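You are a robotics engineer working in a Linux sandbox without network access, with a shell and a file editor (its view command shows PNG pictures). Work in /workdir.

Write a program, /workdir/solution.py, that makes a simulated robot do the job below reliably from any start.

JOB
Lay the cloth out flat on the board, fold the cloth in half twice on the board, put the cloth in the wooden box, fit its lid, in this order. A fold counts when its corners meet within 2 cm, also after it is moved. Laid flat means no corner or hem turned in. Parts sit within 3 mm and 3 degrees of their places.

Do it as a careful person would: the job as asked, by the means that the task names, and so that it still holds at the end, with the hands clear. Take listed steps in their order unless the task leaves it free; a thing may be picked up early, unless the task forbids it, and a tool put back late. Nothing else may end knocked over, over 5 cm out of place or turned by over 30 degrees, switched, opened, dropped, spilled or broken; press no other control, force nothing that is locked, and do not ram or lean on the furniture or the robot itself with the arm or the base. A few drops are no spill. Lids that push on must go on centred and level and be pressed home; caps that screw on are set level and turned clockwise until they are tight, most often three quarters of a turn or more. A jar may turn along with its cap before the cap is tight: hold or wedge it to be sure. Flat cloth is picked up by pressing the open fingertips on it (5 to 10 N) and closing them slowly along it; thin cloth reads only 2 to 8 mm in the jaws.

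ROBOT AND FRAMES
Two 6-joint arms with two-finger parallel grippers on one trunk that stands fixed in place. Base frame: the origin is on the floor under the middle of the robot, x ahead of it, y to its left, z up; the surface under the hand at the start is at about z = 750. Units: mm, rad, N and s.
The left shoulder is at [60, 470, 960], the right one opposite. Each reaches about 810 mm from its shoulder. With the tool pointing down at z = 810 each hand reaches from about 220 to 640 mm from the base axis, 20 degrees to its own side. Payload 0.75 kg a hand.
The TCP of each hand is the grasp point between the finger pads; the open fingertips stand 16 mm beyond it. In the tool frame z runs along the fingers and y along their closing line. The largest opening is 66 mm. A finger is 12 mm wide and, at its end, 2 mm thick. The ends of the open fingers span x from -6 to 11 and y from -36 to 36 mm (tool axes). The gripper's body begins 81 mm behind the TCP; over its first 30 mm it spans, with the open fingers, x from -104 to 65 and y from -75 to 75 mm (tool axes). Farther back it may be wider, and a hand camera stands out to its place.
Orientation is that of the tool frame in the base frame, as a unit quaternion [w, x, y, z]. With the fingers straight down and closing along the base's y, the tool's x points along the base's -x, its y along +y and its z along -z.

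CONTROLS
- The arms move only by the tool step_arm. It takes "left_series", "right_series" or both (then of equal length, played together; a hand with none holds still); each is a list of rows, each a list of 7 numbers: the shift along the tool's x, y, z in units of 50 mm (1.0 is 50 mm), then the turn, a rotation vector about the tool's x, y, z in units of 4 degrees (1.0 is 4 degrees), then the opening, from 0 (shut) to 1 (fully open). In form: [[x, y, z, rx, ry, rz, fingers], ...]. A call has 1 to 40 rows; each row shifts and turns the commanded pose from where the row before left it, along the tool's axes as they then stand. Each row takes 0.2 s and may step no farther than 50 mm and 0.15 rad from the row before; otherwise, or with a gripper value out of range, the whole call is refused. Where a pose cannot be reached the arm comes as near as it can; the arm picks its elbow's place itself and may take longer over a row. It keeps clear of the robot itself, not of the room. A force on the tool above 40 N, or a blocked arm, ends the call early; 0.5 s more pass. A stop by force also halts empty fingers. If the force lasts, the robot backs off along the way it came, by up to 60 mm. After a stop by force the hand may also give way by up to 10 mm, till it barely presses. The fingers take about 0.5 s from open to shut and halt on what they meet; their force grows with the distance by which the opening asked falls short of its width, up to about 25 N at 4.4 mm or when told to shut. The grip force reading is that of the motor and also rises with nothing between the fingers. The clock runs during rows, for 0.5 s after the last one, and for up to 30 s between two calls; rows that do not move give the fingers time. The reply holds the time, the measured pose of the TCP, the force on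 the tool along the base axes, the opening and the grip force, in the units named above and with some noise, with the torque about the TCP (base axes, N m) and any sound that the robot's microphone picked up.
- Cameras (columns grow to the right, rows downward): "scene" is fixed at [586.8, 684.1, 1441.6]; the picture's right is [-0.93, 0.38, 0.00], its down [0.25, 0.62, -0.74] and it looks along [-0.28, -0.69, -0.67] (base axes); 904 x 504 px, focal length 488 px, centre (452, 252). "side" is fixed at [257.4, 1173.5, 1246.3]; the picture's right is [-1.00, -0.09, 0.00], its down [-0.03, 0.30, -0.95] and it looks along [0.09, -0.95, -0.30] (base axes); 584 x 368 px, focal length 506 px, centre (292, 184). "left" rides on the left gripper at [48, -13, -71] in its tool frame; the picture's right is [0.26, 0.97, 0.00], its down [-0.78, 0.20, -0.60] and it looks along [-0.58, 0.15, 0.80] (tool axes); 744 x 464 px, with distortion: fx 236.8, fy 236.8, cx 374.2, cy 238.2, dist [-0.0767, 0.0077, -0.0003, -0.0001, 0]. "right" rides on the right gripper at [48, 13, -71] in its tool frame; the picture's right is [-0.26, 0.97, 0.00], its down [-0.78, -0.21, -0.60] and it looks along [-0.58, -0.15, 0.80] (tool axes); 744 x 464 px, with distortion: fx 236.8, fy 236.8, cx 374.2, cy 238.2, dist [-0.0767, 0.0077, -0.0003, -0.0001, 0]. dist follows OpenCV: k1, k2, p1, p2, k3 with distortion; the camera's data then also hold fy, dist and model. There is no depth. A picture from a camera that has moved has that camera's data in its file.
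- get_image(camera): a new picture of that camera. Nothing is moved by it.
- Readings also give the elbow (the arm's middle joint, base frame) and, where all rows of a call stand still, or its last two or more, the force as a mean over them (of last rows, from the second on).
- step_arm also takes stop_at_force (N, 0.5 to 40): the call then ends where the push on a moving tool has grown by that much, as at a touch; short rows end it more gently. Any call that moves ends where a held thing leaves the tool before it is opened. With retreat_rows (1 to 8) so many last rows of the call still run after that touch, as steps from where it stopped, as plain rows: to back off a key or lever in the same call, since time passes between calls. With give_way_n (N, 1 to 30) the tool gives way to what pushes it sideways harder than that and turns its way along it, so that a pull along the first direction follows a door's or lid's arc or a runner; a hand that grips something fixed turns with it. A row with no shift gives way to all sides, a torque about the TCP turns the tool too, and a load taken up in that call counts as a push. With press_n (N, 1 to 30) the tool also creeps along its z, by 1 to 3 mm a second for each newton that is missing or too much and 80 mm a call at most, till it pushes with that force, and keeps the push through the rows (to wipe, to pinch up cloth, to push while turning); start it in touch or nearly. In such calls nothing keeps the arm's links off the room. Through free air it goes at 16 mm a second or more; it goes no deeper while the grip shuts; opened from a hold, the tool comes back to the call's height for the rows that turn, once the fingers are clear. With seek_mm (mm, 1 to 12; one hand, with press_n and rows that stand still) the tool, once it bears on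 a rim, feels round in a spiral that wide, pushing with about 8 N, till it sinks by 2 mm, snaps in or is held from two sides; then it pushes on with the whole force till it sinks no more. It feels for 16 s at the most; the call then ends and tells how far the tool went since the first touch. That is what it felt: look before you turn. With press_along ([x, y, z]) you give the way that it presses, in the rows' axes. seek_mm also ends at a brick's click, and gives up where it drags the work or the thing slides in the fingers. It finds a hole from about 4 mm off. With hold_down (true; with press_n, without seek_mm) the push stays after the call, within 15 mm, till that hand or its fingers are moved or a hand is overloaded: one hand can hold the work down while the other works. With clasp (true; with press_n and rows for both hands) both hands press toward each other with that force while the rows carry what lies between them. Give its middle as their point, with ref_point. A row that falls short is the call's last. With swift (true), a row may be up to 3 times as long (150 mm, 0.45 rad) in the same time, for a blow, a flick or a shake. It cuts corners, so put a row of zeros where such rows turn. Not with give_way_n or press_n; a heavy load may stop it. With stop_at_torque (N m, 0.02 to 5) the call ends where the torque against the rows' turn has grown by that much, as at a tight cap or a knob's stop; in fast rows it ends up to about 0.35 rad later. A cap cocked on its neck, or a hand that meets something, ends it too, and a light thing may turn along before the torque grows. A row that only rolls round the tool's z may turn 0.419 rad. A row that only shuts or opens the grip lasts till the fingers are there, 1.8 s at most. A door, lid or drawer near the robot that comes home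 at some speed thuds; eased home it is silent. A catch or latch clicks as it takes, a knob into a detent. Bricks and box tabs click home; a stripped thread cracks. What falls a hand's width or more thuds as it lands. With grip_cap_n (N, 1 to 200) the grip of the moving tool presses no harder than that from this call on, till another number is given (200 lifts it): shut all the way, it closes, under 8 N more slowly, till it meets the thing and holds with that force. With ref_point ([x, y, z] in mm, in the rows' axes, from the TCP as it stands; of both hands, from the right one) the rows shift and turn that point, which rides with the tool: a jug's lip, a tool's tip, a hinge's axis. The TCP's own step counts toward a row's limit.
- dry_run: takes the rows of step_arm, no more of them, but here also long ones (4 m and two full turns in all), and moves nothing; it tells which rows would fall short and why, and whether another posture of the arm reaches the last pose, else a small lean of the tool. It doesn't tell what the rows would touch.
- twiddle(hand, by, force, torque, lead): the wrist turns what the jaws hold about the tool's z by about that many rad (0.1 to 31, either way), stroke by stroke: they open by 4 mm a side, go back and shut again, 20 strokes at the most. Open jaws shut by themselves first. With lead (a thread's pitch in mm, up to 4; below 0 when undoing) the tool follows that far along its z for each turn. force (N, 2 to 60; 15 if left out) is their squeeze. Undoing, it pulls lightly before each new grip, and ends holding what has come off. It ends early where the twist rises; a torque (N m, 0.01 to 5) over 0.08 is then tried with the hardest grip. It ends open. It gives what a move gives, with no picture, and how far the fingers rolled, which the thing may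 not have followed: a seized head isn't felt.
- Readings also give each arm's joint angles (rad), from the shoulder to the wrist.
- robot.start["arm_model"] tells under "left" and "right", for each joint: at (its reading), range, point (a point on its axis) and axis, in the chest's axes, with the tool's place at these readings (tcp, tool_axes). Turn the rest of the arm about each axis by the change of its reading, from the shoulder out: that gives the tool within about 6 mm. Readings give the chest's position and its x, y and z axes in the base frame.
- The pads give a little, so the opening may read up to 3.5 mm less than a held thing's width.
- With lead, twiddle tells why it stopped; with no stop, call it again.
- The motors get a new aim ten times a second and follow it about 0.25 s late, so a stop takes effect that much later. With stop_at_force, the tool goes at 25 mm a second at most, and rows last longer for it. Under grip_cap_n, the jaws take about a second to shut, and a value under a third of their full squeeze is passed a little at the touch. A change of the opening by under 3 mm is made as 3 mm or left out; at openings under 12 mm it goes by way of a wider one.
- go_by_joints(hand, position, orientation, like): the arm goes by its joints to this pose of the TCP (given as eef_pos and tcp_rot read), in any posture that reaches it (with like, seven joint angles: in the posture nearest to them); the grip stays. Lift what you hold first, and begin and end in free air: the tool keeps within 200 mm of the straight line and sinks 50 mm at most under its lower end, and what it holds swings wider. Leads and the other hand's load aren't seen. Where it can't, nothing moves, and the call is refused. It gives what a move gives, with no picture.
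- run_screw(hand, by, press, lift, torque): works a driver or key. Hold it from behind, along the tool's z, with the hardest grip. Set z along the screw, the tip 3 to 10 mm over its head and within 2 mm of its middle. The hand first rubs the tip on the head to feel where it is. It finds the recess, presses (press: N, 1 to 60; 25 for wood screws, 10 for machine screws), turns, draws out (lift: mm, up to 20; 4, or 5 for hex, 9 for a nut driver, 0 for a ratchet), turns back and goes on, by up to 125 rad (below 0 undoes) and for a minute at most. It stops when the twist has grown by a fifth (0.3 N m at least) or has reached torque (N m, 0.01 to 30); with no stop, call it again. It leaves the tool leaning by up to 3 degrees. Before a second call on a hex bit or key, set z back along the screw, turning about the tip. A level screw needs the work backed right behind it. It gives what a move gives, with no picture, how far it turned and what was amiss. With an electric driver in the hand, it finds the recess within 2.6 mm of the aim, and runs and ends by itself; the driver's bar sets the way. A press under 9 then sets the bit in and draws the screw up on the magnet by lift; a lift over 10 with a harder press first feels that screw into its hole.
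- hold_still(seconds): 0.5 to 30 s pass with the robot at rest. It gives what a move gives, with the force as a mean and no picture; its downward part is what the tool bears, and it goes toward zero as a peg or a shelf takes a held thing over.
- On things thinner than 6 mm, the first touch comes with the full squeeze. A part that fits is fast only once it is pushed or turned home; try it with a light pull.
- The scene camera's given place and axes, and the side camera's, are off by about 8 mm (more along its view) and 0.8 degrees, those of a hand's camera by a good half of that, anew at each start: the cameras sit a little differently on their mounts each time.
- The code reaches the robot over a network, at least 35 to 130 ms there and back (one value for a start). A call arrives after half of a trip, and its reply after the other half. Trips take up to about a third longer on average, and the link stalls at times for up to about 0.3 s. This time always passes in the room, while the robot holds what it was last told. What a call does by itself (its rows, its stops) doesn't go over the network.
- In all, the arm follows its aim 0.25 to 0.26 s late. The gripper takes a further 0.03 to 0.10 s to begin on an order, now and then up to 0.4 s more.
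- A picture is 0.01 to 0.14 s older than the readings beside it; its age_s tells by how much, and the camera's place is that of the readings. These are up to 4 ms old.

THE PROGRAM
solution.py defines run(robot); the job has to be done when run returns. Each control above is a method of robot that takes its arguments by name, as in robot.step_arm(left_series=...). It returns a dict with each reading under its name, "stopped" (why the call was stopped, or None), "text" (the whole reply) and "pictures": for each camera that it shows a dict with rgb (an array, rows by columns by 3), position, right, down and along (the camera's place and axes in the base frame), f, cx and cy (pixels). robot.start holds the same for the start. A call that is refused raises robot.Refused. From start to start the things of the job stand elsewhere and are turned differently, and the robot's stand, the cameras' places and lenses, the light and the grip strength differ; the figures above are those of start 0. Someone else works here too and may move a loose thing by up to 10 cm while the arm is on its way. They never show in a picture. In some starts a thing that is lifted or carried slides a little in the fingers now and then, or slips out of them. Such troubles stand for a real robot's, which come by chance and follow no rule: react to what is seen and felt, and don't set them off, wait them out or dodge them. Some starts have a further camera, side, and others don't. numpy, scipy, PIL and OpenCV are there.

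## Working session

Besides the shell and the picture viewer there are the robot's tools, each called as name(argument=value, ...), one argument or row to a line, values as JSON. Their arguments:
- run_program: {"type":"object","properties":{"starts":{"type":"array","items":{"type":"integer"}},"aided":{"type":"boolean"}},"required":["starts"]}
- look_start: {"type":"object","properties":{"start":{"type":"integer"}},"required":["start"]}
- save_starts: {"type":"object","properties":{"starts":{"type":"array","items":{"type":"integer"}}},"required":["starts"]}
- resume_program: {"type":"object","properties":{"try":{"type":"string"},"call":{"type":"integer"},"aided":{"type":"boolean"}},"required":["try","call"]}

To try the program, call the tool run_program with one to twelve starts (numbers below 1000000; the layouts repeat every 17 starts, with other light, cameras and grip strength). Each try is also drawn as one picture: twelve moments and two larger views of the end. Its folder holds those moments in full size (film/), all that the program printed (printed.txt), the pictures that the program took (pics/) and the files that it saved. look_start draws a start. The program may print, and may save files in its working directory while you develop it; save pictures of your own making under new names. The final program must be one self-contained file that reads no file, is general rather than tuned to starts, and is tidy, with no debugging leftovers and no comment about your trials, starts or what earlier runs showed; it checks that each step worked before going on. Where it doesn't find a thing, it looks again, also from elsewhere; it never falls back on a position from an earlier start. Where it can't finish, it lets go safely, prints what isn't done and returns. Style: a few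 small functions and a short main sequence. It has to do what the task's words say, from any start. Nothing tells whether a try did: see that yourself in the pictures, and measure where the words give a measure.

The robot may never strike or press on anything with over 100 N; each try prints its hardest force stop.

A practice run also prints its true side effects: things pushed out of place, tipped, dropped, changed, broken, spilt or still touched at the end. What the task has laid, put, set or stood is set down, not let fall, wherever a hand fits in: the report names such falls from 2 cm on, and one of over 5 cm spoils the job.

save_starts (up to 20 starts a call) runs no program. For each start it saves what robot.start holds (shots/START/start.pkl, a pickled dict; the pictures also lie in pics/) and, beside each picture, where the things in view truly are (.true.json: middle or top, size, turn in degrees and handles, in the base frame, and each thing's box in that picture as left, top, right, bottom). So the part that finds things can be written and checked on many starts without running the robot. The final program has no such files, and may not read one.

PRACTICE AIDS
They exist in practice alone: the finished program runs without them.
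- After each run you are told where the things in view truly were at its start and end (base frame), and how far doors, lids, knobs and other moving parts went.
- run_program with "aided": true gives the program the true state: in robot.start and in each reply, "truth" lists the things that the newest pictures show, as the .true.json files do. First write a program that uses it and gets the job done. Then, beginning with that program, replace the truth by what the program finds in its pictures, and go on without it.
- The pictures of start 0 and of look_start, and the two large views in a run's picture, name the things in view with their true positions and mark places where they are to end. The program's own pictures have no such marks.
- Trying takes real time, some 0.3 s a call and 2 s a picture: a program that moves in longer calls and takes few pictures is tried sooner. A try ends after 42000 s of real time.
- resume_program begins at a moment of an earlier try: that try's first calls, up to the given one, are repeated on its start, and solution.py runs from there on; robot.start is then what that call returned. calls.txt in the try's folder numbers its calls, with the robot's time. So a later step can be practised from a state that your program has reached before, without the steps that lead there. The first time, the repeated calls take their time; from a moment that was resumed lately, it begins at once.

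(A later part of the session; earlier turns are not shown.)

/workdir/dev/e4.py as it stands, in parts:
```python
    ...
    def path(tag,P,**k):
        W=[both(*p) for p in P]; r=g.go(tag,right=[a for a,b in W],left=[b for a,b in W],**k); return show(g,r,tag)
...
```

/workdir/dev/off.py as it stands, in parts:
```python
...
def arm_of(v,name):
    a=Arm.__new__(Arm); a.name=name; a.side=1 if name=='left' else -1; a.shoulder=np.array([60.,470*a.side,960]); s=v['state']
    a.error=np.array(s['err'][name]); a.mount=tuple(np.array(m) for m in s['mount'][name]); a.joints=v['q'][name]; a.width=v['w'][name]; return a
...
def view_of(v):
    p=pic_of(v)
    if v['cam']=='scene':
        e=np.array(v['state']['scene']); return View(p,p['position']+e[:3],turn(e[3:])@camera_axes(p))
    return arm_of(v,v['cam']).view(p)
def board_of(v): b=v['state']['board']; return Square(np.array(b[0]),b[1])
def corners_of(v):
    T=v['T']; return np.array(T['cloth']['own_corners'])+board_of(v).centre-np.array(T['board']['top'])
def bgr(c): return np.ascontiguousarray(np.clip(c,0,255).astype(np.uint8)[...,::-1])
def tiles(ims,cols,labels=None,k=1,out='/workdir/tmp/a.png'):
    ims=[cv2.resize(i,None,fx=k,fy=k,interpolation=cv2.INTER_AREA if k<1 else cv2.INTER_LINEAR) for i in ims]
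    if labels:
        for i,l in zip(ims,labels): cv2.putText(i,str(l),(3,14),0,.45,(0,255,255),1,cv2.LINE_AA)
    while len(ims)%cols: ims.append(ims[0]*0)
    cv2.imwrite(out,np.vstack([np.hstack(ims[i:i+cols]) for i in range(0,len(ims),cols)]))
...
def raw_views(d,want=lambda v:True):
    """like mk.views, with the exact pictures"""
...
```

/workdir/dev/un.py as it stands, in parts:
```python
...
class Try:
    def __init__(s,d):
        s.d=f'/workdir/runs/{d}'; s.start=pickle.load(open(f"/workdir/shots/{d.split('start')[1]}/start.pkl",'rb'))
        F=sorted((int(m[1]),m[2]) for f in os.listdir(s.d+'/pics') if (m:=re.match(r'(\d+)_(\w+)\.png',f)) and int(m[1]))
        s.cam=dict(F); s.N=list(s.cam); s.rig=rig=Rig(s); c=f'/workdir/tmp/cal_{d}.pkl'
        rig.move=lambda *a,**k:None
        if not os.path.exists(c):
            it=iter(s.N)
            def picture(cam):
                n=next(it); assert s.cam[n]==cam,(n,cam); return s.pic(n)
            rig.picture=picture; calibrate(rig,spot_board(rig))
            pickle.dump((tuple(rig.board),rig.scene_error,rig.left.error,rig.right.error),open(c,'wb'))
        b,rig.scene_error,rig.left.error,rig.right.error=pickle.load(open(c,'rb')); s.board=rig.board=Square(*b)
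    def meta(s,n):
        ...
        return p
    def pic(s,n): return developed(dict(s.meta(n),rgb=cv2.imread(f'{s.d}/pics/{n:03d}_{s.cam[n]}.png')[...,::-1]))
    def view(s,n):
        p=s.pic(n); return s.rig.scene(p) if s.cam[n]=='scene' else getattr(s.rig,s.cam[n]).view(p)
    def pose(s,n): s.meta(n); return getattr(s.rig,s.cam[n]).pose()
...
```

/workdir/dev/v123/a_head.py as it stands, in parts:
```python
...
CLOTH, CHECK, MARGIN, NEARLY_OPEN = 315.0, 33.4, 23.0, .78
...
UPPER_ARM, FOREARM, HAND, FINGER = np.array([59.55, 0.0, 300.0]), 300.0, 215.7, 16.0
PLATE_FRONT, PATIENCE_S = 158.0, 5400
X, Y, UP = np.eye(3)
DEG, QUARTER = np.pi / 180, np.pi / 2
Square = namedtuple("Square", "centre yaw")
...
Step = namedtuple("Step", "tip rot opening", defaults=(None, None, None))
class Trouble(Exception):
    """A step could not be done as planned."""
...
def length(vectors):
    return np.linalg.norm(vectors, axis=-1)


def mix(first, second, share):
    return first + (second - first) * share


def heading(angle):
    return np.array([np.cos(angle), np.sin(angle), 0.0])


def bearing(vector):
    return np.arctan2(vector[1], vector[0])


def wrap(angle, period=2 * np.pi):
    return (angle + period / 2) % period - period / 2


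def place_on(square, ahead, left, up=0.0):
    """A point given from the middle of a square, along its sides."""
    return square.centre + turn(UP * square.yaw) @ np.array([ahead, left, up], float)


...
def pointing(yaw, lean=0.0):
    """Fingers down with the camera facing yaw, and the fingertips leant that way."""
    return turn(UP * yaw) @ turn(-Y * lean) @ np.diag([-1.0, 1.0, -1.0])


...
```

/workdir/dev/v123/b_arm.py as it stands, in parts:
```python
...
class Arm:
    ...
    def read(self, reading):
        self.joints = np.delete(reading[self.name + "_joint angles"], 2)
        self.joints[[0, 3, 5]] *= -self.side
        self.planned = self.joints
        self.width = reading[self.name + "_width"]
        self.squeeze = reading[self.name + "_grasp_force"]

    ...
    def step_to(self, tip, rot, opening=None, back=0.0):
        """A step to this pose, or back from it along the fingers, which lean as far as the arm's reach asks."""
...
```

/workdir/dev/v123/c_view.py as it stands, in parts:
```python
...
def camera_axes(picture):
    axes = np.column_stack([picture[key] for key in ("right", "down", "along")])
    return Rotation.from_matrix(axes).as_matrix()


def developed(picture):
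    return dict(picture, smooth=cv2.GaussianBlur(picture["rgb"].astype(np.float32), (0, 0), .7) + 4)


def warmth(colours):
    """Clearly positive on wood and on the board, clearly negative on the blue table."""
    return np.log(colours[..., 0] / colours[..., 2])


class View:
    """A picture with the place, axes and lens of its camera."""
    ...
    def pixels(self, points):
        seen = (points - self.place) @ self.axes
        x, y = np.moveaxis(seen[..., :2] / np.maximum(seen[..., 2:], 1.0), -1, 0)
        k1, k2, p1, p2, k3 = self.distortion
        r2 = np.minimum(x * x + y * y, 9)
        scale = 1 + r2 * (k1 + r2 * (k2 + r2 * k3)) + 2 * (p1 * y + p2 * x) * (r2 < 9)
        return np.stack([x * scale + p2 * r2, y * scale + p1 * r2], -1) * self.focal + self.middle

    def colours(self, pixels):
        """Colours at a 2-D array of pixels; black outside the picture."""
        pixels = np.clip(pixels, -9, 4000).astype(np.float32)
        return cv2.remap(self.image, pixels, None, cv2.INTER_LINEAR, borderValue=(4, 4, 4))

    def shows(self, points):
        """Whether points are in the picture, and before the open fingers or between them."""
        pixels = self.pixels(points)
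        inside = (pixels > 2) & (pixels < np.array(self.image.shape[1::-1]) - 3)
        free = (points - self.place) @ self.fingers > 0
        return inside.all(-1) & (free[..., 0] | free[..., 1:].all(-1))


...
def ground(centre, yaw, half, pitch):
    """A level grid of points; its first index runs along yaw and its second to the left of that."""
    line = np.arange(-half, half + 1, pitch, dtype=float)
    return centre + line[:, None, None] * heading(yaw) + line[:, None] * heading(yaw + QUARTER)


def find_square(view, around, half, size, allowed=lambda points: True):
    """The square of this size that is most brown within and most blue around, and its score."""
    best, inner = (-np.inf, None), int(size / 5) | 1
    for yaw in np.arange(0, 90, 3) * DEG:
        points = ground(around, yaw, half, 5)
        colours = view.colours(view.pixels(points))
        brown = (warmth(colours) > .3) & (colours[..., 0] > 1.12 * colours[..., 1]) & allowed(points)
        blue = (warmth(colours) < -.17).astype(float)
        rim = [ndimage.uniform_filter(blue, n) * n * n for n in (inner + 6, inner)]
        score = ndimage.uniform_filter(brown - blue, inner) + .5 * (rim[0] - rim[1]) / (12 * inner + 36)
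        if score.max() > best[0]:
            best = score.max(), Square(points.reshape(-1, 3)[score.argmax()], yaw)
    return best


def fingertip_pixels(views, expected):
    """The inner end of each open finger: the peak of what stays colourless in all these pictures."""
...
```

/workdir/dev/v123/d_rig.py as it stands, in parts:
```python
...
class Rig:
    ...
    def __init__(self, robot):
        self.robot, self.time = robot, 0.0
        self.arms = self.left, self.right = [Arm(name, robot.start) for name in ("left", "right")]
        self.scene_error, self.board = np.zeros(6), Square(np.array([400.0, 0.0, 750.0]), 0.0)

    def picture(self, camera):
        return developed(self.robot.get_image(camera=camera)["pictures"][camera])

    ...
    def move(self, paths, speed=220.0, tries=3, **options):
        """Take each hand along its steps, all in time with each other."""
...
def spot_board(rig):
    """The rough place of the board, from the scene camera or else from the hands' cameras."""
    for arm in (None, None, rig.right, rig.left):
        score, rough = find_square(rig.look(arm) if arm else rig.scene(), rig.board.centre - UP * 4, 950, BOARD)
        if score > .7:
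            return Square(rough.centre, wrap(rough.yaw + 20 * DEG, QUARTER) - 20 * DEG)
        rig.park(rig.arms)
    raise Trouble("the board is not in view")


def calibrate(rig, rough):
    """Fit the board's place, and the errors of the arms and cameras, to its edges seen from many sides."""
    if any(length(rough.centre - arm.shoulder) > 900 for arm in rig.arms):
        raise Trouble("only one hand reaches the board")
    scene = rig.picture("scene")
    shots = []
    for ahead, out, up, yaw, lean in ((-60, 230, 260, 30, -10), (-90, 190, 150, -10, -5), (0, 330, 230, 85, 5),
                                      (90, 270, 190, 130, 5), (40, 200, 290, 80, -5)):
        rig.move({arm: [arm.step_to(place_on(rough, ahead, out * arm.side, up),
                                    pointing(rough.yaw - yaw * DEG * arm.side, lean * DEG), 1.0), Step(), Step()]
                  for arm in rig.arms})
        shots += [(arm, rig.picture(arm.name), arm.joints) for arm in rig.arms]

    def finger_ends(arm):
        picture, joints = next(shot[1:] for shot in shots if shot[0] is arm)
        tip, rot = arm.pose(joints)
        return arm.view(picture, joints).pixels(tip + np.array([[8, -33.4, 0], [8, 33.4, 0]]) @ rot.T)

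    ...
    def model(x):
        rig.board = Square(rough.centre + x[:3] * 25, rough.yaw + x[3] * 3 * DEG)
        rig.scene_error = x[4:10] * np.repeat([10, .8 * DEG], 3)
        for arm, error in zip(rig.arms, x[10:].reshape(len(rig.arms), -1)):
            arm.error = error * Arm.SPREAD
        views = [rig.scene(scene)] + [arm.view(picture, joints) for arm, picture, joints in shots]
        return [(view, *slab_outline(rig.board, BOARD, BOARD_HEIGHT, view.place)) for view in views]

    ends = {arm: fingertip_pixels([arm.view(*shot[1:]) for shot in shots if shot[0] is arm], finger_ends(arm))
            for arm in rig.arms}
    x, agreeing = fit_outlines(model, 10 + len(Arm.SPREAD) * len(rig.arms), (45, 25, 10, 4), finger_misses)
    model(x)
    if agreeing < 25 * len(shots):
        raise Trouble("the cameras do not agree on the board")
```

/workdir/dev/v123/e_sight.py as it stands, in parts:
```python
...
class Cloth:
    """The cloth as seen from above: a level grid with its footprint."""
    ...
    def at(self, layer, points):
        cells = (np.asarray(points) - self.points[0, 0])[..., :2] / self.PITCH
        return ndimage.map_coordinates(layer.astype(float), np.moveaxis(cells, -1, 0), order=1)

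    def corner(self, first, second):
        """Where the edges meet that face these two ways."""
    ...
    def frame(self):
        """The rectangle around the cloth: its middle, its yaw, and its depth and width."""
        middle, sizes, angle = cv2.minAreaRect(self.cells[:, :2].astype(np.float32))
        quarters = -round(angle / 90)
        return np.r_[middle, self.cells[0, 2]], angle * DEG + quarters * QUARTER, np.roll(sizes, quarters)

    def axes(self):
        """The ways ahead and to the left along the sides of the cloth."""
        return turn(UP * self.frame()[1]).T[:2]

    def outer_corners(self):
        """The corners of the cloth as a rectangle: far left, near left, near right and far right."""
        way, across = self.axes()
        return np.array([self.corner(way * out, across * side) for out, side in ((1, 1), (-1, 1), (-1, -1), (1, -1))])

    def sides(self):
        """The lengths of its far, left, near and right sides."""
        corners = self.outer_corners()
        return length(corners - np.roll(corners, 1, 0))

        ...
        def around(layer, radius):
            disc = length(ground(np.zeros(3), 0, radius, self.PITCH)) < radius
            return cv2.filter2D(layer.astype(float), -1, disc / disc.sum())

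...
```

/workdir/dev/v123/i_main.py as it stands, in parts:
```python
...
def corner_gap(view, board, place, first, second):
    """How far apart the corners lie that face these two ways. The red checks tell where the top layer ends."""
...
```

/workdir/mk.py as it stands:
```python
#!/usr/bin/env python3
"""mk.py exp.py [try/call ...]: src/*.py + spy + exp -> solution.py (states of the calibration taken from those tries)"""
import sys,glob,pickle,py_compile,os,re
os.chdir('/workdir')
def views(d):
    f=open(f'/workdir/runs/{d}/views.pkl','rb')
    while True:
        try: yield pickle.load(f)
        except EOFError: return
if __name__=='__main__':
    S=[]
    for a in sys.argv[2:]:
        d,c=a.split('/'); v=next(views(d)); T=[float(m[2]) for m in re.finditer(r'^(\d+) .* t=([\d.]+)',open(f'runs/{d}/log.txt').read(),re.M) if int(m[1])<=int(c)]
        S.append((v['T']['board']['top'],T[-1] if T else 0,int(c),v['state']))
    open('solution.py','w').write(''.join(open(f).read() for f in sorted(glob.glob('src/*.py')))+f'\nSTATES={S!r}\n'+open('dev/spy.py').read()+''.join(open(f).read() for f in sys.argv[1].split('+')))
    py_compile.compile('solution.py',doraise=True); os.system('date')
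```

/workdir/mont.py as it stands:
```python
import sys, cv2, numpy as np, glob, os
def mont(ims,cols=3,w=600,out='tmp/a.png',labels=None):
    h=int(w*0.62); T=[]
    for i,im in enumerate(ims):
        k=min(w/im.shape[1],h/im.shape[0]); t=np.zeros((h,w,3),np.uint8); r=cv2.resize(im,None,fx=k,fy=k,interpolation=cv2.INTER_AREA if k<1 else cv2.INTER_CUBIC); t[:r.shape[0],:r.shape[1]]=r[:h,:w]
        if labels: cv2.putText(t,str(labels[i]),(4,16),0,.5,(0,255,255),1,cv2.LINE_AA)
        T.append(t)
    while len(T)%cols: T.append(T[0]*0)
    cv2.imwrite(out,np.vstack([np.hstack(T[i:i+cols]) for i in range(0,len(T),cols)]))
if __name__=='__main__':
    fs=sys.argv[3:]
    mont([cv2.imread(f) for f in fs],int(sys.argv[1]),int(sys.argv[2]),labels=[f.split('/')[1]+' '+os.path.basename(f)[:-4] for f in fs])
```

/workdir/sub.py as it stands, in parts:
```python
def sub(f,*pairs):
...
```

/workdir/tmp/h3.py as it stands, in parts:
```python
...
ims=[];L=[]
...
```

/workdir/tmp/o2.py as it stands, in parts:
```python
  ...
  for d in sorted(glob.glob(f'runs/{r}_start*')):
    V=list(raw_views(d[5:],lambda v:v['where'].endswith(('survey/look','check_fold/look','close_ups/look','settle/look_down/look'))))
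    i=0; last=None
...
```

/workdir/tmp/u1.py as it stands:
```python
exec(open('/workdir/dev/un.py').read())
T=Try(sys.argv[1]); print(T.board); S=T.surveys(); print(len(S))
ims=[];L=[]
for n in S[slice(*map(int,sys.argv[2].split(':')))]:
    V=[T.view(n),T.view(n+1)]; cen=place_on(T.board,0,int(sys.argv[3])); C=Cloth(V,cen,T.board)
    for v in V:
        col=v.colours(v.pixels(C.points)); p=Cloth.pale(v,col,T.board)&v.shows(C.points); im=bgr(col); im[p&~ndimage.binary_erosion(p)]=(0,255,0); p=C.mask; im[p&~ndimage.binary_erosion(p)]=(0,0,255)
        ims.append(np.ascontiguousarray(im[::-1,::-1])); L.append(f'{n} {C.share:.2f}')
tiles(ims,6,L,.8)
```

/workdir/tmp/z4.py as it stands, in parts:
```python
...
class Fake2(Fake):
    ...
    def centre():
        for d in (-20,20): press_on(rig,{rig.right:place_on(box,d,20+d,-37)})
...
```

```bash
cd /workdir && cat > tmp/w5.py <<'E'
exec(open('/workdir/dev/off.py').read())
import os
D={}
for d in glob.glob('runs/*_start*')+glob.glob('shots/*'):
    n=int(d.split('start')[1]) if 'start' in d else int(d.split('/')[1])
    if os.path.exists(d+'/pics/000_left.png') and (n not in D or 'shots' in d or d<D[n]<'s'): D[n]=d
pickle.dump(D,open('tmp/startdirs.pkl','wb'))
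R={}
for n,d in sorted(D.items()):
    for c in ('left','right','scene'):
        im=cv2.GaussianBlur(cv2.imread(f'{d}/pics/000_{c}.png')[...,::-1].astype(np.float32),(0,0),2)+4
        p={'left':im[380:460,40:330],'right':im[380:460,410:700],'scene':im[60:250,600:800]}[c].reshape(-1,3)
        p=p[p.sum(1)<np.percentile(p.sum(1),60)]
        R[n,c]=np.median(np.log(p[:,[0,2]]/p[:,[1]]),0).tolist()+[np.median(p)]
print(len(D))
for c in ('left','right','scene'):
    A=np.array([v for k,v in R.items() if k[1]==c]); print(c,np.percentile(A*[100,100,1],[0,5,50,95,100],axis=0).T.round().tolist())
    print([(k[0],np.round(np.array(v)*[100,100,1]).astype(int).tolist()) for k,v in R.items() if k[1]==c and abs(np.array(v[:2])-np.median(A,0)[:2]).max()>.11])
E
python tmp/w5.py; python - <<'E'
exec(open('/workdir/dev/off.py').read())
tiles([cv2.resize(cv2.imread(f'/workdir/runs/123_start82/pics/{n}.png'),(372,232)) for n in '000_left 000_right 000_scene 007_right 011_right 014_right 018_right 021_right'.split()],4)
E
```

```text
177
left [[-13.0, -10.0, -4.0, 3.0, 13.0], [-50.0, -40.0, -26.0, -16.0, -6.0], [18.0, 25.0, 34.0, 43.0, 62.0]]
[(4, [4, -46, 38]), (6, [-5, -12, 32]), (7, [-2, -39, 29]), (15, [-8, -41, 30]), (19, [-3, -14, 20]), (32, [-4, -50, 23]), (36, [9, -36, 32]), (49, [-4, -40, 28]), (57, [-10, -6, 37]), (58, [-2, -44, 28]), (60, [-9, -6, 38]), (72, [-2, -40, 37]), (73, [-2, -38, 38]), (83, [-8, -41, 27]), (85, [-9, -11, 25]), (105, [-7, -11, 27]), (111, [-2, -6, 38]), (202, [-3, -42, 23]), (216, [13, -32, 42]), (310, [0, -38, 48]), (313, [-7, -44, 24]), (323, [1, -41, 26]), (347, [-8, -37, 38]), (350, [-3, -39, 27]), (356, [5, -38, 34])]
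right [[-28.0, -8.0, -3.0, 4.0, 38.0], [-72.0, -52.0, -44.0, -34.0, 2.0], [18.0, 22.0, 29.0, 37.0, 72.0]]
[(6, [1, -1, 43]), (21, [0, -9, 30]), (38, [-7, -32, 39]), (82, [38, -72, 30]), (107, [-14, -40, 25]), (200, [-5, -31, 31]), (206, [-4, -6, 33]), (304, [-28, 2, 23]), (321, [-6, -18, 26]), (338, [-27, -27, 22])]
scene [[-36.0, -14.0, -3.0, 4.0, 10.0], [-32.0, -24.0, -8.0, 3.0, 9.0], [28.0, 37.0, 48.0, 62.0, 82.0]]
[(13, [1, -19, 45]), (15, [-33, -23, 55]), (29, [5, -22, 82]), (32, [-18, 7, 45]), (34, [-6, 5, 59]), (42, [-9, -20, 52]), (43, [-27, -29, 57]), (49, [0, -23, 44]), (54, [4, -29, 52]), (56, [-15, -14, 53]), (58, [-3, -24, 55]), (59, [-12, -32, 45]), (60, [-5, -19, 39]), (64, [-18, -32, 50]), (68, [1, -23, 41]), (72, [0, -25, 53]), (75, [-34, -20, 63]), (79, [4, -21, 45]), (80, [-8, -24, 54]), (83, [-5, -21, 47]), (201, [-7, 4, 54]), (208, [-17, -23, 43]), (211, [-36, -24, 62]), (216, [10, -29, 50]), (300, [-5, 3, 52]), (302, [-10, 4, 52]), (305, [-4, -19, 58]), (312, [1, -26, 32]), (313, [-2, -21, 51]), (314, [-13, 9, 65]), (316, [-8, -19, 46]), (320, [-32, -23, 60]), (323, [4, -22, 52]), (331, [-1, -24, 51]), (357, [-7, 5, 71])]
```

View /workdir/tmp/a.png

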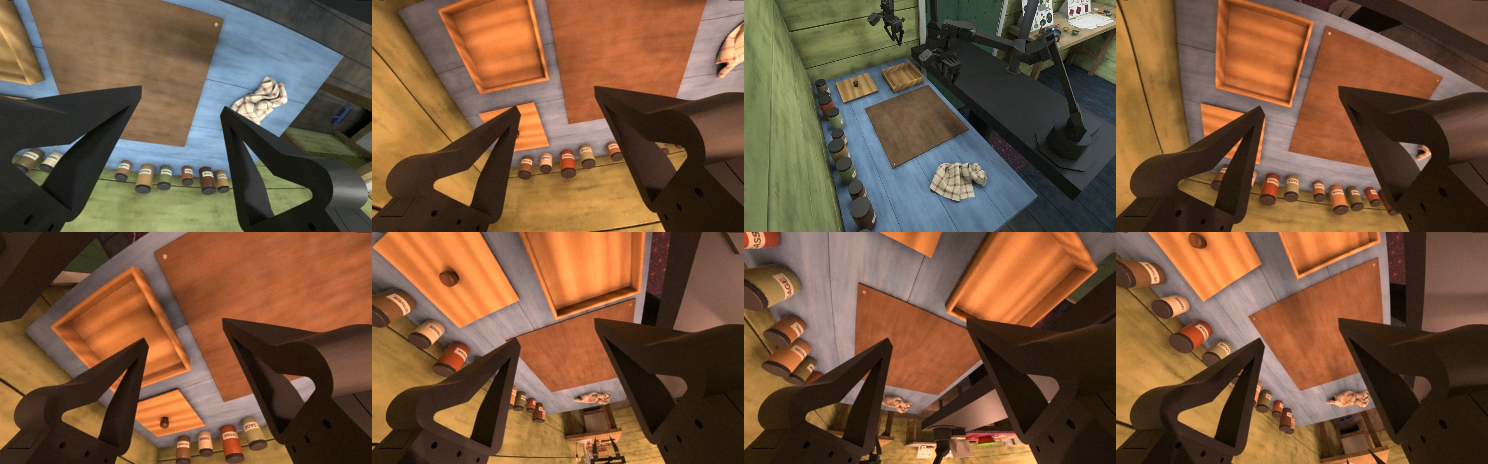

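```bash
cd /workdir && cat > tmp/w6.py <<'E'
exec(open('/workdir/dev/off.py').read())
import json
D=pickle.load(open('tmp/startdirs.pkl','rb'))
R={}
for n,d in sorted(D.items()):
    for c in ('left','right','scene'):
        p=json.load(open(f'{d}/pics/000_{c}.json')); p['position']=np.array(p['position']); p['rgb']=cv2.imread(f'{d}/pics/000_{c}.png')[...,::-1]
        p=developed(p); v=View(p,p['position'],camera_axes(p))
        pts=ground(np.array([400,0,745.]),0,500,10)[30:71]; col=v.colours(v.pixels(pts))[v.shows(pts)]
        R[n,c]=col
pickle.dump(R,open('tmp/tints.pkl','wb'))
E
python tmp/w6.py; cat > tmp/w7.py <<'E'
exec(open('/workdir/dev/off.py').read())
R=pickle.load(open('tmp/tints.pkl','rb')); T={}
for k,col in R.items():
    col=col[(col.sum(1)>.7*np.percentile(col.sum(1),60))&(col.max(1)<250)]
    t=np.log(col/col[:,[1]])[warmth(col).argsort()][:,[0,2]]; n=len(t)
    T[k]=np.r_[np.median(t[:n//4],0),np.median(t[-n//4:],0),n/100,np.median(col[:,1])/100]*100
for c in ('left','right','scene'):
    A=np.array([v for k,v in T.items() if k[1]==c]); print(c,np.percentile(A,[0,3,50,97,100],axis=0).T.astype(int).tolist())
    print([(k[0],v.astype(int).tolist()) for k,v in T.items() if k[1]==c and abs(v-np.median(A,0))[:4].max()>12])
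    print(np.corrcoef(A[:,:4].T).round(2).tolist())
E
python tmp/w7.py
```

```text
left [[-27, -26, -19, -11, -4], [3, 9, 16, 23, 25], [-15, 0, 25, 33, 38], [-46, -44, -31, -14, 12], [968, 1044, 2510, 3002, 3062], [71, 89, 128, 165, 172]]
[(0, [-15, 14, 29, -44, 2859, 111]), (4, [-14, 13, 10, -22, 2526, 77]), (7, [-17, 19, 4, -4, 1063, 159]), (8, [-15, 14, 28, -45, 2629, 150]), (15, [-25, 21, -5, -23, 1047, 151]), (32, [-18, 11, 4, -34, 1001, 147]), (33, [-17, 15, 27, -45, 2997, 114]), (36, [-8, 13, 37, -35, 2348, 107]), (49, [-20, 18, -3, -26, 1022, 153]), (55, [-20, 9, 1, -17, 2295, 71]), (58, [-17, 15, 16, -13, 1140, 145]), (59, [-17, 14, 28, -45, 2549, 129]), (72, [-16, 15, -12, 12, 1044, 171]), (83, [-23, 18, -10, 5, 1017, 146]), (202, [-16, 15, 6, -25, 1026, 165]), (216, [-4, 9, 38, -38, 2346, 141]), (310, [-10, 3, 8, -20, 2484, 81]), (311, [-10, 10, 33, -45, 2777, 140]), (313, [-21, 15, 7, -11, 1088, 146]), (323, [-15, 9, 30, -46, 2706, 105]), (333, [-11, 8, 33, -43, 2682, 139]), (338, [-23, 23, 6, -20, 1123, 148]), (344, [-17, 16, 6, -17, 2387, 73]), (347, [-21, 9, 0, -16, 2323, 80]), (355, [-21, 20, -15, 10, 968, 172])]
[[1.0, -0.72, 0.41, -0.31], [-0.72, 1.0, -0.2, 0.33], [0.41, -0.2, 1.0, -0.78], [-0.31, 0.33, -0.78, 1.0]]
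right [[-38, -25, -18, 15, 26], [-30, -15, 17, 22, 29], [4, 18, 24, 31, 59], [-62, -49, -41, -29, -26], [636, 941, 2156, 2783, 2942], [64, 87, 114, 143, 150]]
[(4, [-17, 14, 24, -29, 728, 75]), (7, [15, -20, 19, -35, 1364, 144]), (11, [22, -24, 24, -42, 1415, 135]), (15, [-6, 2, 20, -38, 1192, 93]), (29, [26, -30, 28, -48, 1594, 131]), (44, [-20, 20, 22, -29, 2812, 141]), (49, [1, 1, 26, -42, 1136, 117]), (58, [21, -24, 24, -43, 1093, 135]), (72, [13, -20, 22, -35, 1457, 130]), (82, [13, -2, 59, -62, 1832, 109]), (83, [-1, 2, 24, -40, 1099, 121]), (202, [6, -6, 29, -43, 1123, 118]), (215, [-6, 11, 21, -38, 1734, 106]), (304, [-38, 26, 4, -33, 2034, 90]), (310, [-20, 16, 20, -27, 1511, 82]), (313, [6, -7, 26, -44, 1150, 136]), (325, [16, -16, 20, -35, 1441, 110]), (335, [15, -13, 26, -47, 1685, 108]), (338, [-30, 29, 6, -26, 1065, 88]), (344, [-16, 13, 26, -28, 913, 64]), (347, [-15, 16, 28, -28, 913, 73]), (348, [2, 2, 23, -34, 2192, 134]), (355, [3, -1, 25, -30, 636, 150])]
[[1.0, -0.96, 0.4, -0.22], [-0.96, 1.0, -0.27, 0.24], [0.4, -0.27, 1.0, -0.63], [-0.22, 0.24, -0.63, 1.0]]
scene [[-29, -26, -20, -12, -7], [10, 12, 17, 24, 26], [15, 18, 25, 32, 37], [-48, -46, -35, -24, -11], [1114, 2951, 3466, 3740, 3846], [47, 86, 117, 147, 155]]
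[(4, [-20, 15, 23, -11, 3525, 59]), (55, [-18, 13, 18, -14, 3574, 47]), (110, [-18, 13, 27, -48, 3057, 107]), (200, [-8, 10, 37, -40, 3643, 108]), (201, [-24, 26, 20, -21, 3740, 134]), (216, [-7, 12, 36, -43, 3165, 131]), (310, [-22, 17, 21, -12, 3346, 52]), (344, [-15, 16, 28, -15, 2676, 70])]
[[1.0, -0.75, 0.96, -0.32], [-0.75, 1.0, -0.72, 0.44], [0.96, -0.72, 1.0, -0.42], [-0.32, 0.44, -0.42, 1.0]]
```

```bash
cd /workdir && python - <<'E'
from sub import sub
sub('src/a_head.py',"PLATE_FRONT, PATIENCE_S = 158.0, 5400\n","PLATE_FRONT, TABLE_TINT, PATIENCE_S = 158.0, (.83, 1, 1.18), 5400\n")
sub('src/c_view.py',("def developed(picture):","def warmth"),
'''def developed(picture, gains=1.0):
    """The picture with a smooth, colour-balanced copy, in which overexposed channels stay the brightest."""
    rgb = picture["rgb"] * np.float32(gains)
    rgb = mix(rgb, rgb.max(2, keepdims=True), np.clip(picture["rgb"] / 10 - 24.3, 0, 1))
    return dict(picture, smooth=cv2.GaussianBlur(rgb.astype(np.float32), (0, 0), .7) + 4)


''',
"def find_square(",
'''def white_balance(views, around):
    """Gains that take a strong colour cast out of these views, judged by the table: the bluest thing around."""
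    points = ground(around, 0, 500, 10)[30:71]
    colours = np.vstack([view.colours(view.pixels(points))[view.shows(points)] for view in views])
    colours = colours[colours.sum(1) > .7 * np.percentile(colours.sum(1), 60)]
    table = np.median(colours[warmth(colours).argsort()[:len(colours) // 4]], 0)
    cast = np.log(table / table[1] / TABLE_TINT)
    return np.exp(np.clip(cast, -.05, .05) - cast)


def find_square(''')
sub('src/d_rig.py',
"        self.robot, self.time = robot, 0.0\n","        self.robot, self.time, self.gains = robot, 0.0, {}\n",
'["pictures"][camera])','["pictures"][camera], self.gains.get(camera, 1.0))',
'''    for arm in (None, None, rig.right, rig.left):
''','''    rig.gains.clear()
    rig.gains["scene"] = white_balance([rig.scene()], rig.board.centre)
    for arm in (None, None, rig.right, rig.left):
''',
("def calibrate(","    def finger_ends"),
'''def look_around(rig, rough):
    """Pictures of the board from many sides, each with its arm and joint angles. Sets their colour balance."""
    shots = {arm: [] for arm in rig.arms}
    for ahead, out, up, yaw, lean in ((-60, 230, 260, 30, -10), (-90, 190, 150, -10, -5), (0, 330, 230, 85, 5),
                                      (90, 270, 190, 130, 5), (40, 200, 290, 80, -5)):
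        rig.move({arm: [arm.step_to(place_on(rough, ahead, out * arm.side, up),
                                    pointing(rough.yaw - yaw * DEG * arm.side, lean * DEG), 1.0), Step(), Step()]
                  for arm in rig.arms})
        for arm in rig.arms:
            shots[arm].append((rig.picture(arm.name), arm.joints))
    for arm in rig.arms:
        rig.gains[arm.name] = white_balance([arm.view(*shot) for shot in shots[arm]], rough.centre)
    return {arm: [(developed(picture, rig.gains[arm.name]), joints) for picture, joints in shots[arm]] for arm in shots}


def calibrate(rig, rough):
    """Fit the board's place, and the errors of the arms and cameras, to its edges seen from many sides."""
''',
'''        picture, joints = next(shot[1:] for shot in shots if shot[0] is arm)
''','''        picture, joints = shots[arm][0]
''',
"[arm.view(picture, joints) for arm, picture, joints in shots]","[arm.view(*shot) for arm in shots for shot in shots[arm]]",
("    ends = {arm: fingertip_pixels(","    x, agreeing"),
'''    if any(length(rough.centre - arm.shoulder) > 900 for arm in rig.arms):
        raise Trouble("only one hand reaches the board")
    scene, shots = rig.picture("scene"), look_around(rig, rough)
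    ends = {arm: fingertip_pixels([arm.view(*shot) for shot in shots[arm]], finger_ends(arm)) for arm in shots}
''',
"    if agreeing < 25 * len(shots):","    SAY('agree', agreeing, rig.gains)\n    if agreeing < 250:",
"Pictures of the board from many sides, each with its arm and joint angles. Sets their colour balance.","Each hand's pictures of the board from many sides, with its joint angles. Sets their colour balance.")
s=open('dev/un.py').read()
s=s.replace("it=iter(s.N)","it=iter(([1] if d<'124' else [])+s.N)").replace("rig.right.error),open","rig.right.error,rig.gains),open").replace("rig.right.error=pickle","rig.right.error,rig.gains=pickle").replace("[...,::-1]))\n    def view","[...,::-1]),s.rig.gains.get(s.cam[n],1.))\n    def view")
open('dev/un.py','w').write(s)
E
rm -f tmp/cal_*.pkl; cat > tmp/u2.py <<'E'
exec(open('/workdir/dev/un.py').read())
np.set_printoptions(precision=2)
SAY=lambda *a:print(sys.argv[1],a[1],*[g[[0,2]] for g in a[2].values()],end=' ')
T=Try(sys.argv[1]); t=json.load(open(f"shots/{sys.argv[1].split('start')[1]}/pics/000_scene.true.json")); print(T.board.centre.round(),re.search(r'"top": (\[.*?\])',json.dumps(t))[1])
E
nproc; for s in $(seq 75 86); do OMP_NUM_THREADS=1 python tmp/u2.py 123_start$s & done; wait; python tmp/u1.py 123_start82 0:6 100
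```

```text
2
123_start82 754 [1. 1.] [1. 1.] [0.76 1.16] [444. -95. 744.] [450.0, -93.0, 744.0]
123_start85 727 [1.03 1.  ] [1. 1.] [1. 1.] [402. -71. 739.] [398.0, -69.0, 739.0]
123_start86 720 [1. 1.] [1. 1.] [1. 1.] [ 435. -152.  741.] [434.0, -149.0, 741.0]
123_start84 648 [1. 1.] [1. 1.] [1. 1.] [389.  -1. 740.] [384.0, -1.0, 742.0]
123_start76 674 [1.05 1.  ] [1.02 1.  ] [1. 1.] [380. -14. 740.] [380.0, -14.0, 744.0]
123_start81 724 [1. 1.] [1. 1.] [1. 1.] [411. -93. 746.] [402.0, -98.0, 748.0]
123_start79 715 [1. 1.] [1. 1.] [0.96 1.  ] [432. -78. 734.] [431.0, -74.0, 737.0]
123_start77 706 [1. 1.] [1. 1.] [1. 1.] [394. -63. 748.] [394.0, -67.0, 748.0]
123_start75 732 [1. 1.] [1. 1.] [1. 1.] [ 418. -115.  739.] [419.0, -116.0, 741.0]
123_start83 670 [1.01 1.  ] [1. 1.] [1. 1.] [ 378. -144.  739.] [374.0, -134.0, 743.0]
123_start80 717 [1. 1.] [1. 1.] [1. 1.] [389. -81. 742.] [395.0, -81.0, 742.0]
123_start78 719 [1. 1.] [1. 1.] [1. 1.] [398. -34. 743.] [402.0, -34.0, 743.0]
Square(centre=array([443.8, -95.3, 744.1]), yaw=np.float64(-0.05375428692073935))
283
```

View /workdir/tmp/a.png

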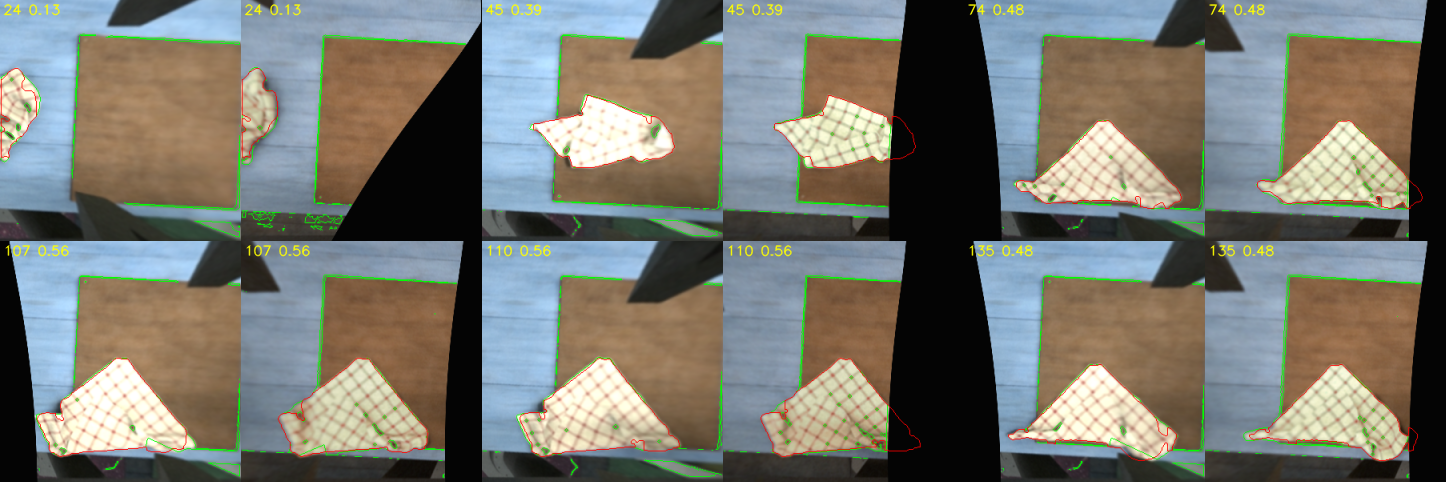

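```bash
cd /workdir && sed -i 's/if agreeing < 250:/if agreeing < 450:/' src/d_rig.py && cat > tmp/u3.py <<'E'
"""u3.py dir n,n,.. [half pitch cols]: top views around the far left corner of the packet"""
exec(open('/workdir/dev/un.py').read())
T=Try(sys.argv[1]); ims=[];L=[]
for n in map(int,sys.argv[2].split(',')):
    v=T.view(n); t,R=T.pose(n); cen=t+R[:,2]*(T.board.centre[2]+30-t[2])/R[2,2]; C=Cloth([v],cen,T.board,200); way,across=C.axes(); c=C.outer_corners()[0]
    g=corner_gap(v,T.board,c,way,across)
    pts=ground(c-(way+across)*55,C.frame()[1],105,.6); im=bgr(v.colours(v.pixels(pts))); p=C.at(C.mask,pts)>.5
    e=p&~ndimage.binary_erosion(p); e[::2]=0; e[:,::2]=0; im[e]=(0,200,0)
    ims.append(np.ascontiguousarray(im[::-1,::-1])); L.append(f'{n} gap {g:.0f} {(C.sides()-157.5).astype(int)}')
tiles(ims,4,L,1)
E
python tmp/u3.py 123_start80 1177,1228,1230,1232,1194,1239,1241,1243
```

```text
(no output)
```

View /workdir/tmp/a.png

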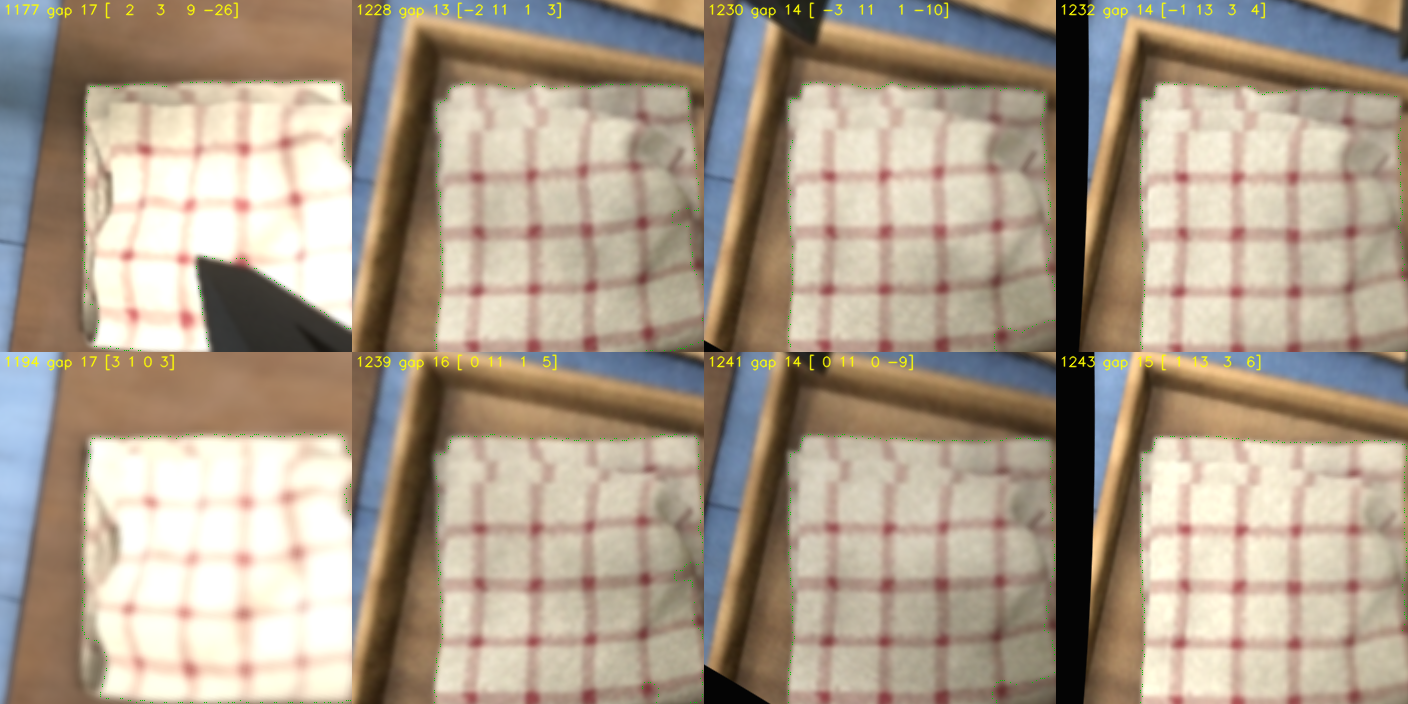

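```bash
cd /workdir && cat > tmp/g1.py <<'E'
exec(open('/workdir/dev/un.py').read())
END={75:[[394,-383,747],[398,-378,742],[402,-386,744],[394,-382,744]],76:[[358,-279,746],[365,-275,744],[363,-278,749],[372,-275,746]],77:[[360,-326,756],[365,-318,749],[366,-325,751],[364,-322,753]],78:[[396,-288,755],[401,-290,746],[407,-296,746],[403,-293,744]],79:[[390,-348,738],[387,-348,745],[395,-344,738],[392,-345,749]],80:[[383,-344,748],[386,-336,748],[398,-341,743],[370,-348,748]],81:[[376,-371,750],[378,-369,749],[371,-377,759],[369,-374,760]],83:[[337,-389,754],[339,-387,748],[342,-390,746],[343,-396,744]],84:[[383,-268,748],[381,-255,743],[381,-264,745],[388,-269,746]],85:[[393,-337,742],[387,-331,740],[385,-333,746],[393,-342,740]],86:[[404,-409,744],[404,-413,742],[393,-400,749],[400,-402,747]]}
O=[]
def slim(v): v.image=v.image.astype(np.float16); return v
for s,c in END.items():
    T=Try(f'123_start{s}'); k=max(n for n in T.N if T.cam[n]=='scene'); N=[n for n in T.N if n>k]
    P=[T.pose(n) for n in N]; P=[t+R[:,2]*230 for t,R in P]; m=0
    while m<len(N) and length(P[m]-P[0])<40: m+=1
    N=N[m-6:m-3]; O.append((f'123_{s}',N,[slim(T.view(n)) for n in N],T.board,P[0],np.array(c,float)))
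for d in sorted(glob.glob('runs/11[2368]_start*')+glob.glob('runs/122_start*')):
    V=list(raw_views(d[5:],lambda v:'settle/look_down' in v['where']))
    for i in range(0,len(V)-2,3):
        t,R=arm_of(V[i],'right').pose(); O.append((d[5:].replace('start',''),[v['n'] for v in V[i:i+3]],[slim(view_of(v)) for v in V[i:i+3]],board_of(V[i]),t+R[:,2]*230,corners_of(V[i])))
pickle.dump([(a,b,[v.__dict__ for v in V],tuple(B),p,c) for a,b,V,B,p,c in O],open('tmp/inbox.pkl','wb')); print(len(O))
E
python tmp/g1.py; cat > tmp/g2.py <<'E'
exec(open('/workdir/dev/off.py').read())
def mkv(d): v=View.__new__(View); v.__dict__=d; v.image=v.image.astype(np.float32); return v
def parts(view, board, place, first, second):
    def overlap(way):
        ways = np.array([heading(bearing(way) + off * DEG) for off in range(-20, 21)])
        wave = max(red @ np.exp(2j * np.pi * cells @ ways.T / CHECK), key=abs)
        return (wrap(np.angle(wave) * CHECK / (2 * np.pi) + MARGIN + 6, CHECK) - 6)
    cloth = Cloth([view], place, board, 100)
    outer, inner = cloth.corner(first, second), ndimage.binary_erosion(cloth.mask, iterations=3)
    cells, colours = cloth.points[inner] - outer, view.colours(view.pixels(cloth.points))[inner]
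    weights, red = np.exp(-(length(cells + (first + second) * 40) / 30) ** 2), np.log(colours[:, 0] / colours[:, 1])
    red = weights * (red - np.average(red, weights=weights))
    return overlap(first),overlap(second),corner_gap(view,board,place,first,second)
if __name__=='__main__':
  for d,N,V,B,p,c in pickle.load(open('tmp/inbox.pkl','rb')):
    V=[mkv(v) for v in V]; B=Square(*B); C=Cloth(V,p,B,200); way,ac=C.axes()
    r=np.array([parts(v,B,C.outer_corners()[0],way,ac) for v in V]); q=c@np.array([way,ac,UP]).T
    print(d,N[0],'true',int(length(c-c[:,None]).max()+.5),np.ptp(q,axis=0).round().astype(int),'est',r.T.round().astype(int).tolist(),'exc',(C.sides()-157.5).round().astype(int))
E
python tmp/g2.py | sed 's/, /,/g; s/  */ /g'
```

```text
36
123_75 548 true 9 [8 8 5] est [[-10,-10,-9],[-5,-8,-10],[11,13,10]] exc [-2 1 0 3]
123_76 357 true 15 [15 2 5] est [[-7,-7,-8],[0,0,0],[8,8,7]] exc [-2 3 -3 -2]
123_77 804 true 12 [7 7 7] est [[-8,-8,-6],[-6,-9,-10],[7,6,6]] exc [-6 0 1 3]
123_78 361 true 16 [ 8 11 11] est [[-10,-10,-10],[-4,-3,-3],[5,5,14]] exc [3 0 2 2]
123_79 333 true 12 [ 8 4 11] est [[-2,-2,-2],[-8,-7,-6],[10,7,6]] exc [ 4 -3 1 -3]
123_80 1239 true 29 [29 8 5] est [[2,2,1],[-8,-8,-8],[16,13,13]] exc [ 0 12 -4 -10]
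123_81 498 true 15 [10 6 11] est [[4,4,3],[-5,-7,-7],[3,3,1]] exc [-3 -8 2 8]
123_83 1177 true 14 [ 6 9 10] est [[-10,-10,-9],[-6,-4,-4],[7,7,9]] exc [3 1 2 3]
123_84 767 true 16 [ 5 15 5] est [[-8,-8,-7],[-14,-15,-16],[14,14,14]] exc [ 3 0 1 -12]
123_85 504 true 13 [ 8 11 6] est [[-6,-5,-6],[0,0,1],[13,11,11]] exc [ 8 -1 3 0]
123_86 942 true 18 [ 9 15 7] est [[-5,-5,-3],[3,2,2],[12,12,11]] exc [-8 0 -2 0]
116_34 454 true 16 [11 9 7] est [[-16,-16,-16],[-5,-7,-8],[15,15,16]] exc [ 3 2 0 -14]
116_34 465 true 17 [11 11 7] est [[-14,-14,-15],[-7,-8,-9],[14,14,16]] exc [ 4 2 -2 1]
116_39 390 true 17 [14 11 9] est [[-11,-11,-11],[-7,-8,-7],[8,8,9]] exc [8 2 1 8]
116_39 401 true 18 [13 13 10] est [[-10,-10,-11],[-8,-8,-8],[8,8,9]] exc [8 4 0 8]
116_45 489 true 21 [11 14 14] est [[0,4,1],[-15,-17,-18],[16,18,19]] exc [ 7 -1 4 0]
116_46 540 true 39 [33 20 13] est [[-21,-21,-21],[3,1,3],[33,33,31]] exc [ 6 16 3 2]
116_47 406 true 13 [ 4 10 7] est [[-1,-1,-2],[-8,-9,-10],[6,7,8]] exc [ 4 -1 -2 2]
118_48 525 true 23 [18 14 5] est [[-15,-14,-14],[3,1,0],[21,19,18]] exc [ -4 -21 1 -5]
118_49 710 true 15 [15 2 2] est [[-11,-13,-13],[1,0,0],[11,13,10]] exc [-2 3 1 4]
118_50 450 true 20 [14 17 6] est [[-15,-15,-15],[-1,0,1],[20,18,18]] exc [-3 0 -3 -1]
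118_52 900 true 19 [14 12 6] est [[-18,-18,-19],[-7,-7,-6],[16,17,17]] exc [ 4 2 -1 7]
118_53 789 true 16 [12 12 8] est [[-13,-13,-13],[4,2,1],[21,16,15]] exc [-2 3 0 -2]
118_56 486 true 22 [19 10 4] est [[-14,-14,-14],[3,3,2],[21,20,22]] exc [ 3 2 0 -15]
118_57 388 true 22 [ 7 20 8] est [[-3,-3,-2],[-13,-14,-15],[29,26,17]] exc [-16 0 -9 1]
118_59 734 true 17 [12 8 9] est [[-14,-14,-14],[-3,-3,-2],[12,13,14]] exc [4 1 4 2]
118_59 745 true 16 [12 8 9] est [[-14,-13,-14],[-4,-5,-4],[14,14,15]] exc [4 2 4 2]
122_62 503 true 16 [ 7 7 14] est [[-9,-9,-10],[0,-2,0],[10,10,9]] exc [ 5 -1 -1 3]
122_65 509 true 13 [ 6 6 10] est [[-9,-9,-9],[-9,-10,-10],[9,9,9]] exc [ 1 -1 -1 1]
122_67 1313 true 15 [13 7 7] est [[-9,-9,-10],[-4,-4,-4],[6,6,9]] exc [3 2 0 8]
122_68 403 true 21 [14 14 8] est [[-3,-3,-3],[-4,-4,-3],[23,21,22]] exc [ 1 -5 4 -1]
122_68 1125 true 13 [8 5 9] est [[-6,-5,-6],[-7,-6,-6],[5,4,4]] exc [ 3 -6 2 0]
122_69 288 true 16 [14 3 7] est [[-11,-11,-10],[-6,-7,-7],[11,11,11]] exc [ 0 4 -1 0]
122_70 429 true 11 [8 8 6] est [[-10,-9,-11],[-7,-8,-8],[12,8,9]] exc [1 1 3 2]
122_71 476 true 15 [15 6 4] est [[-3,-3,-5],[-8,-7,-7],[5,6,4]] exc [ -1 -14 -2 0]
122_73 407 true 18 [15 15 10] est [[-11,-11,-11],[-12,-12,-13],[11,13,12]] exc [10 3 7 4]
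```

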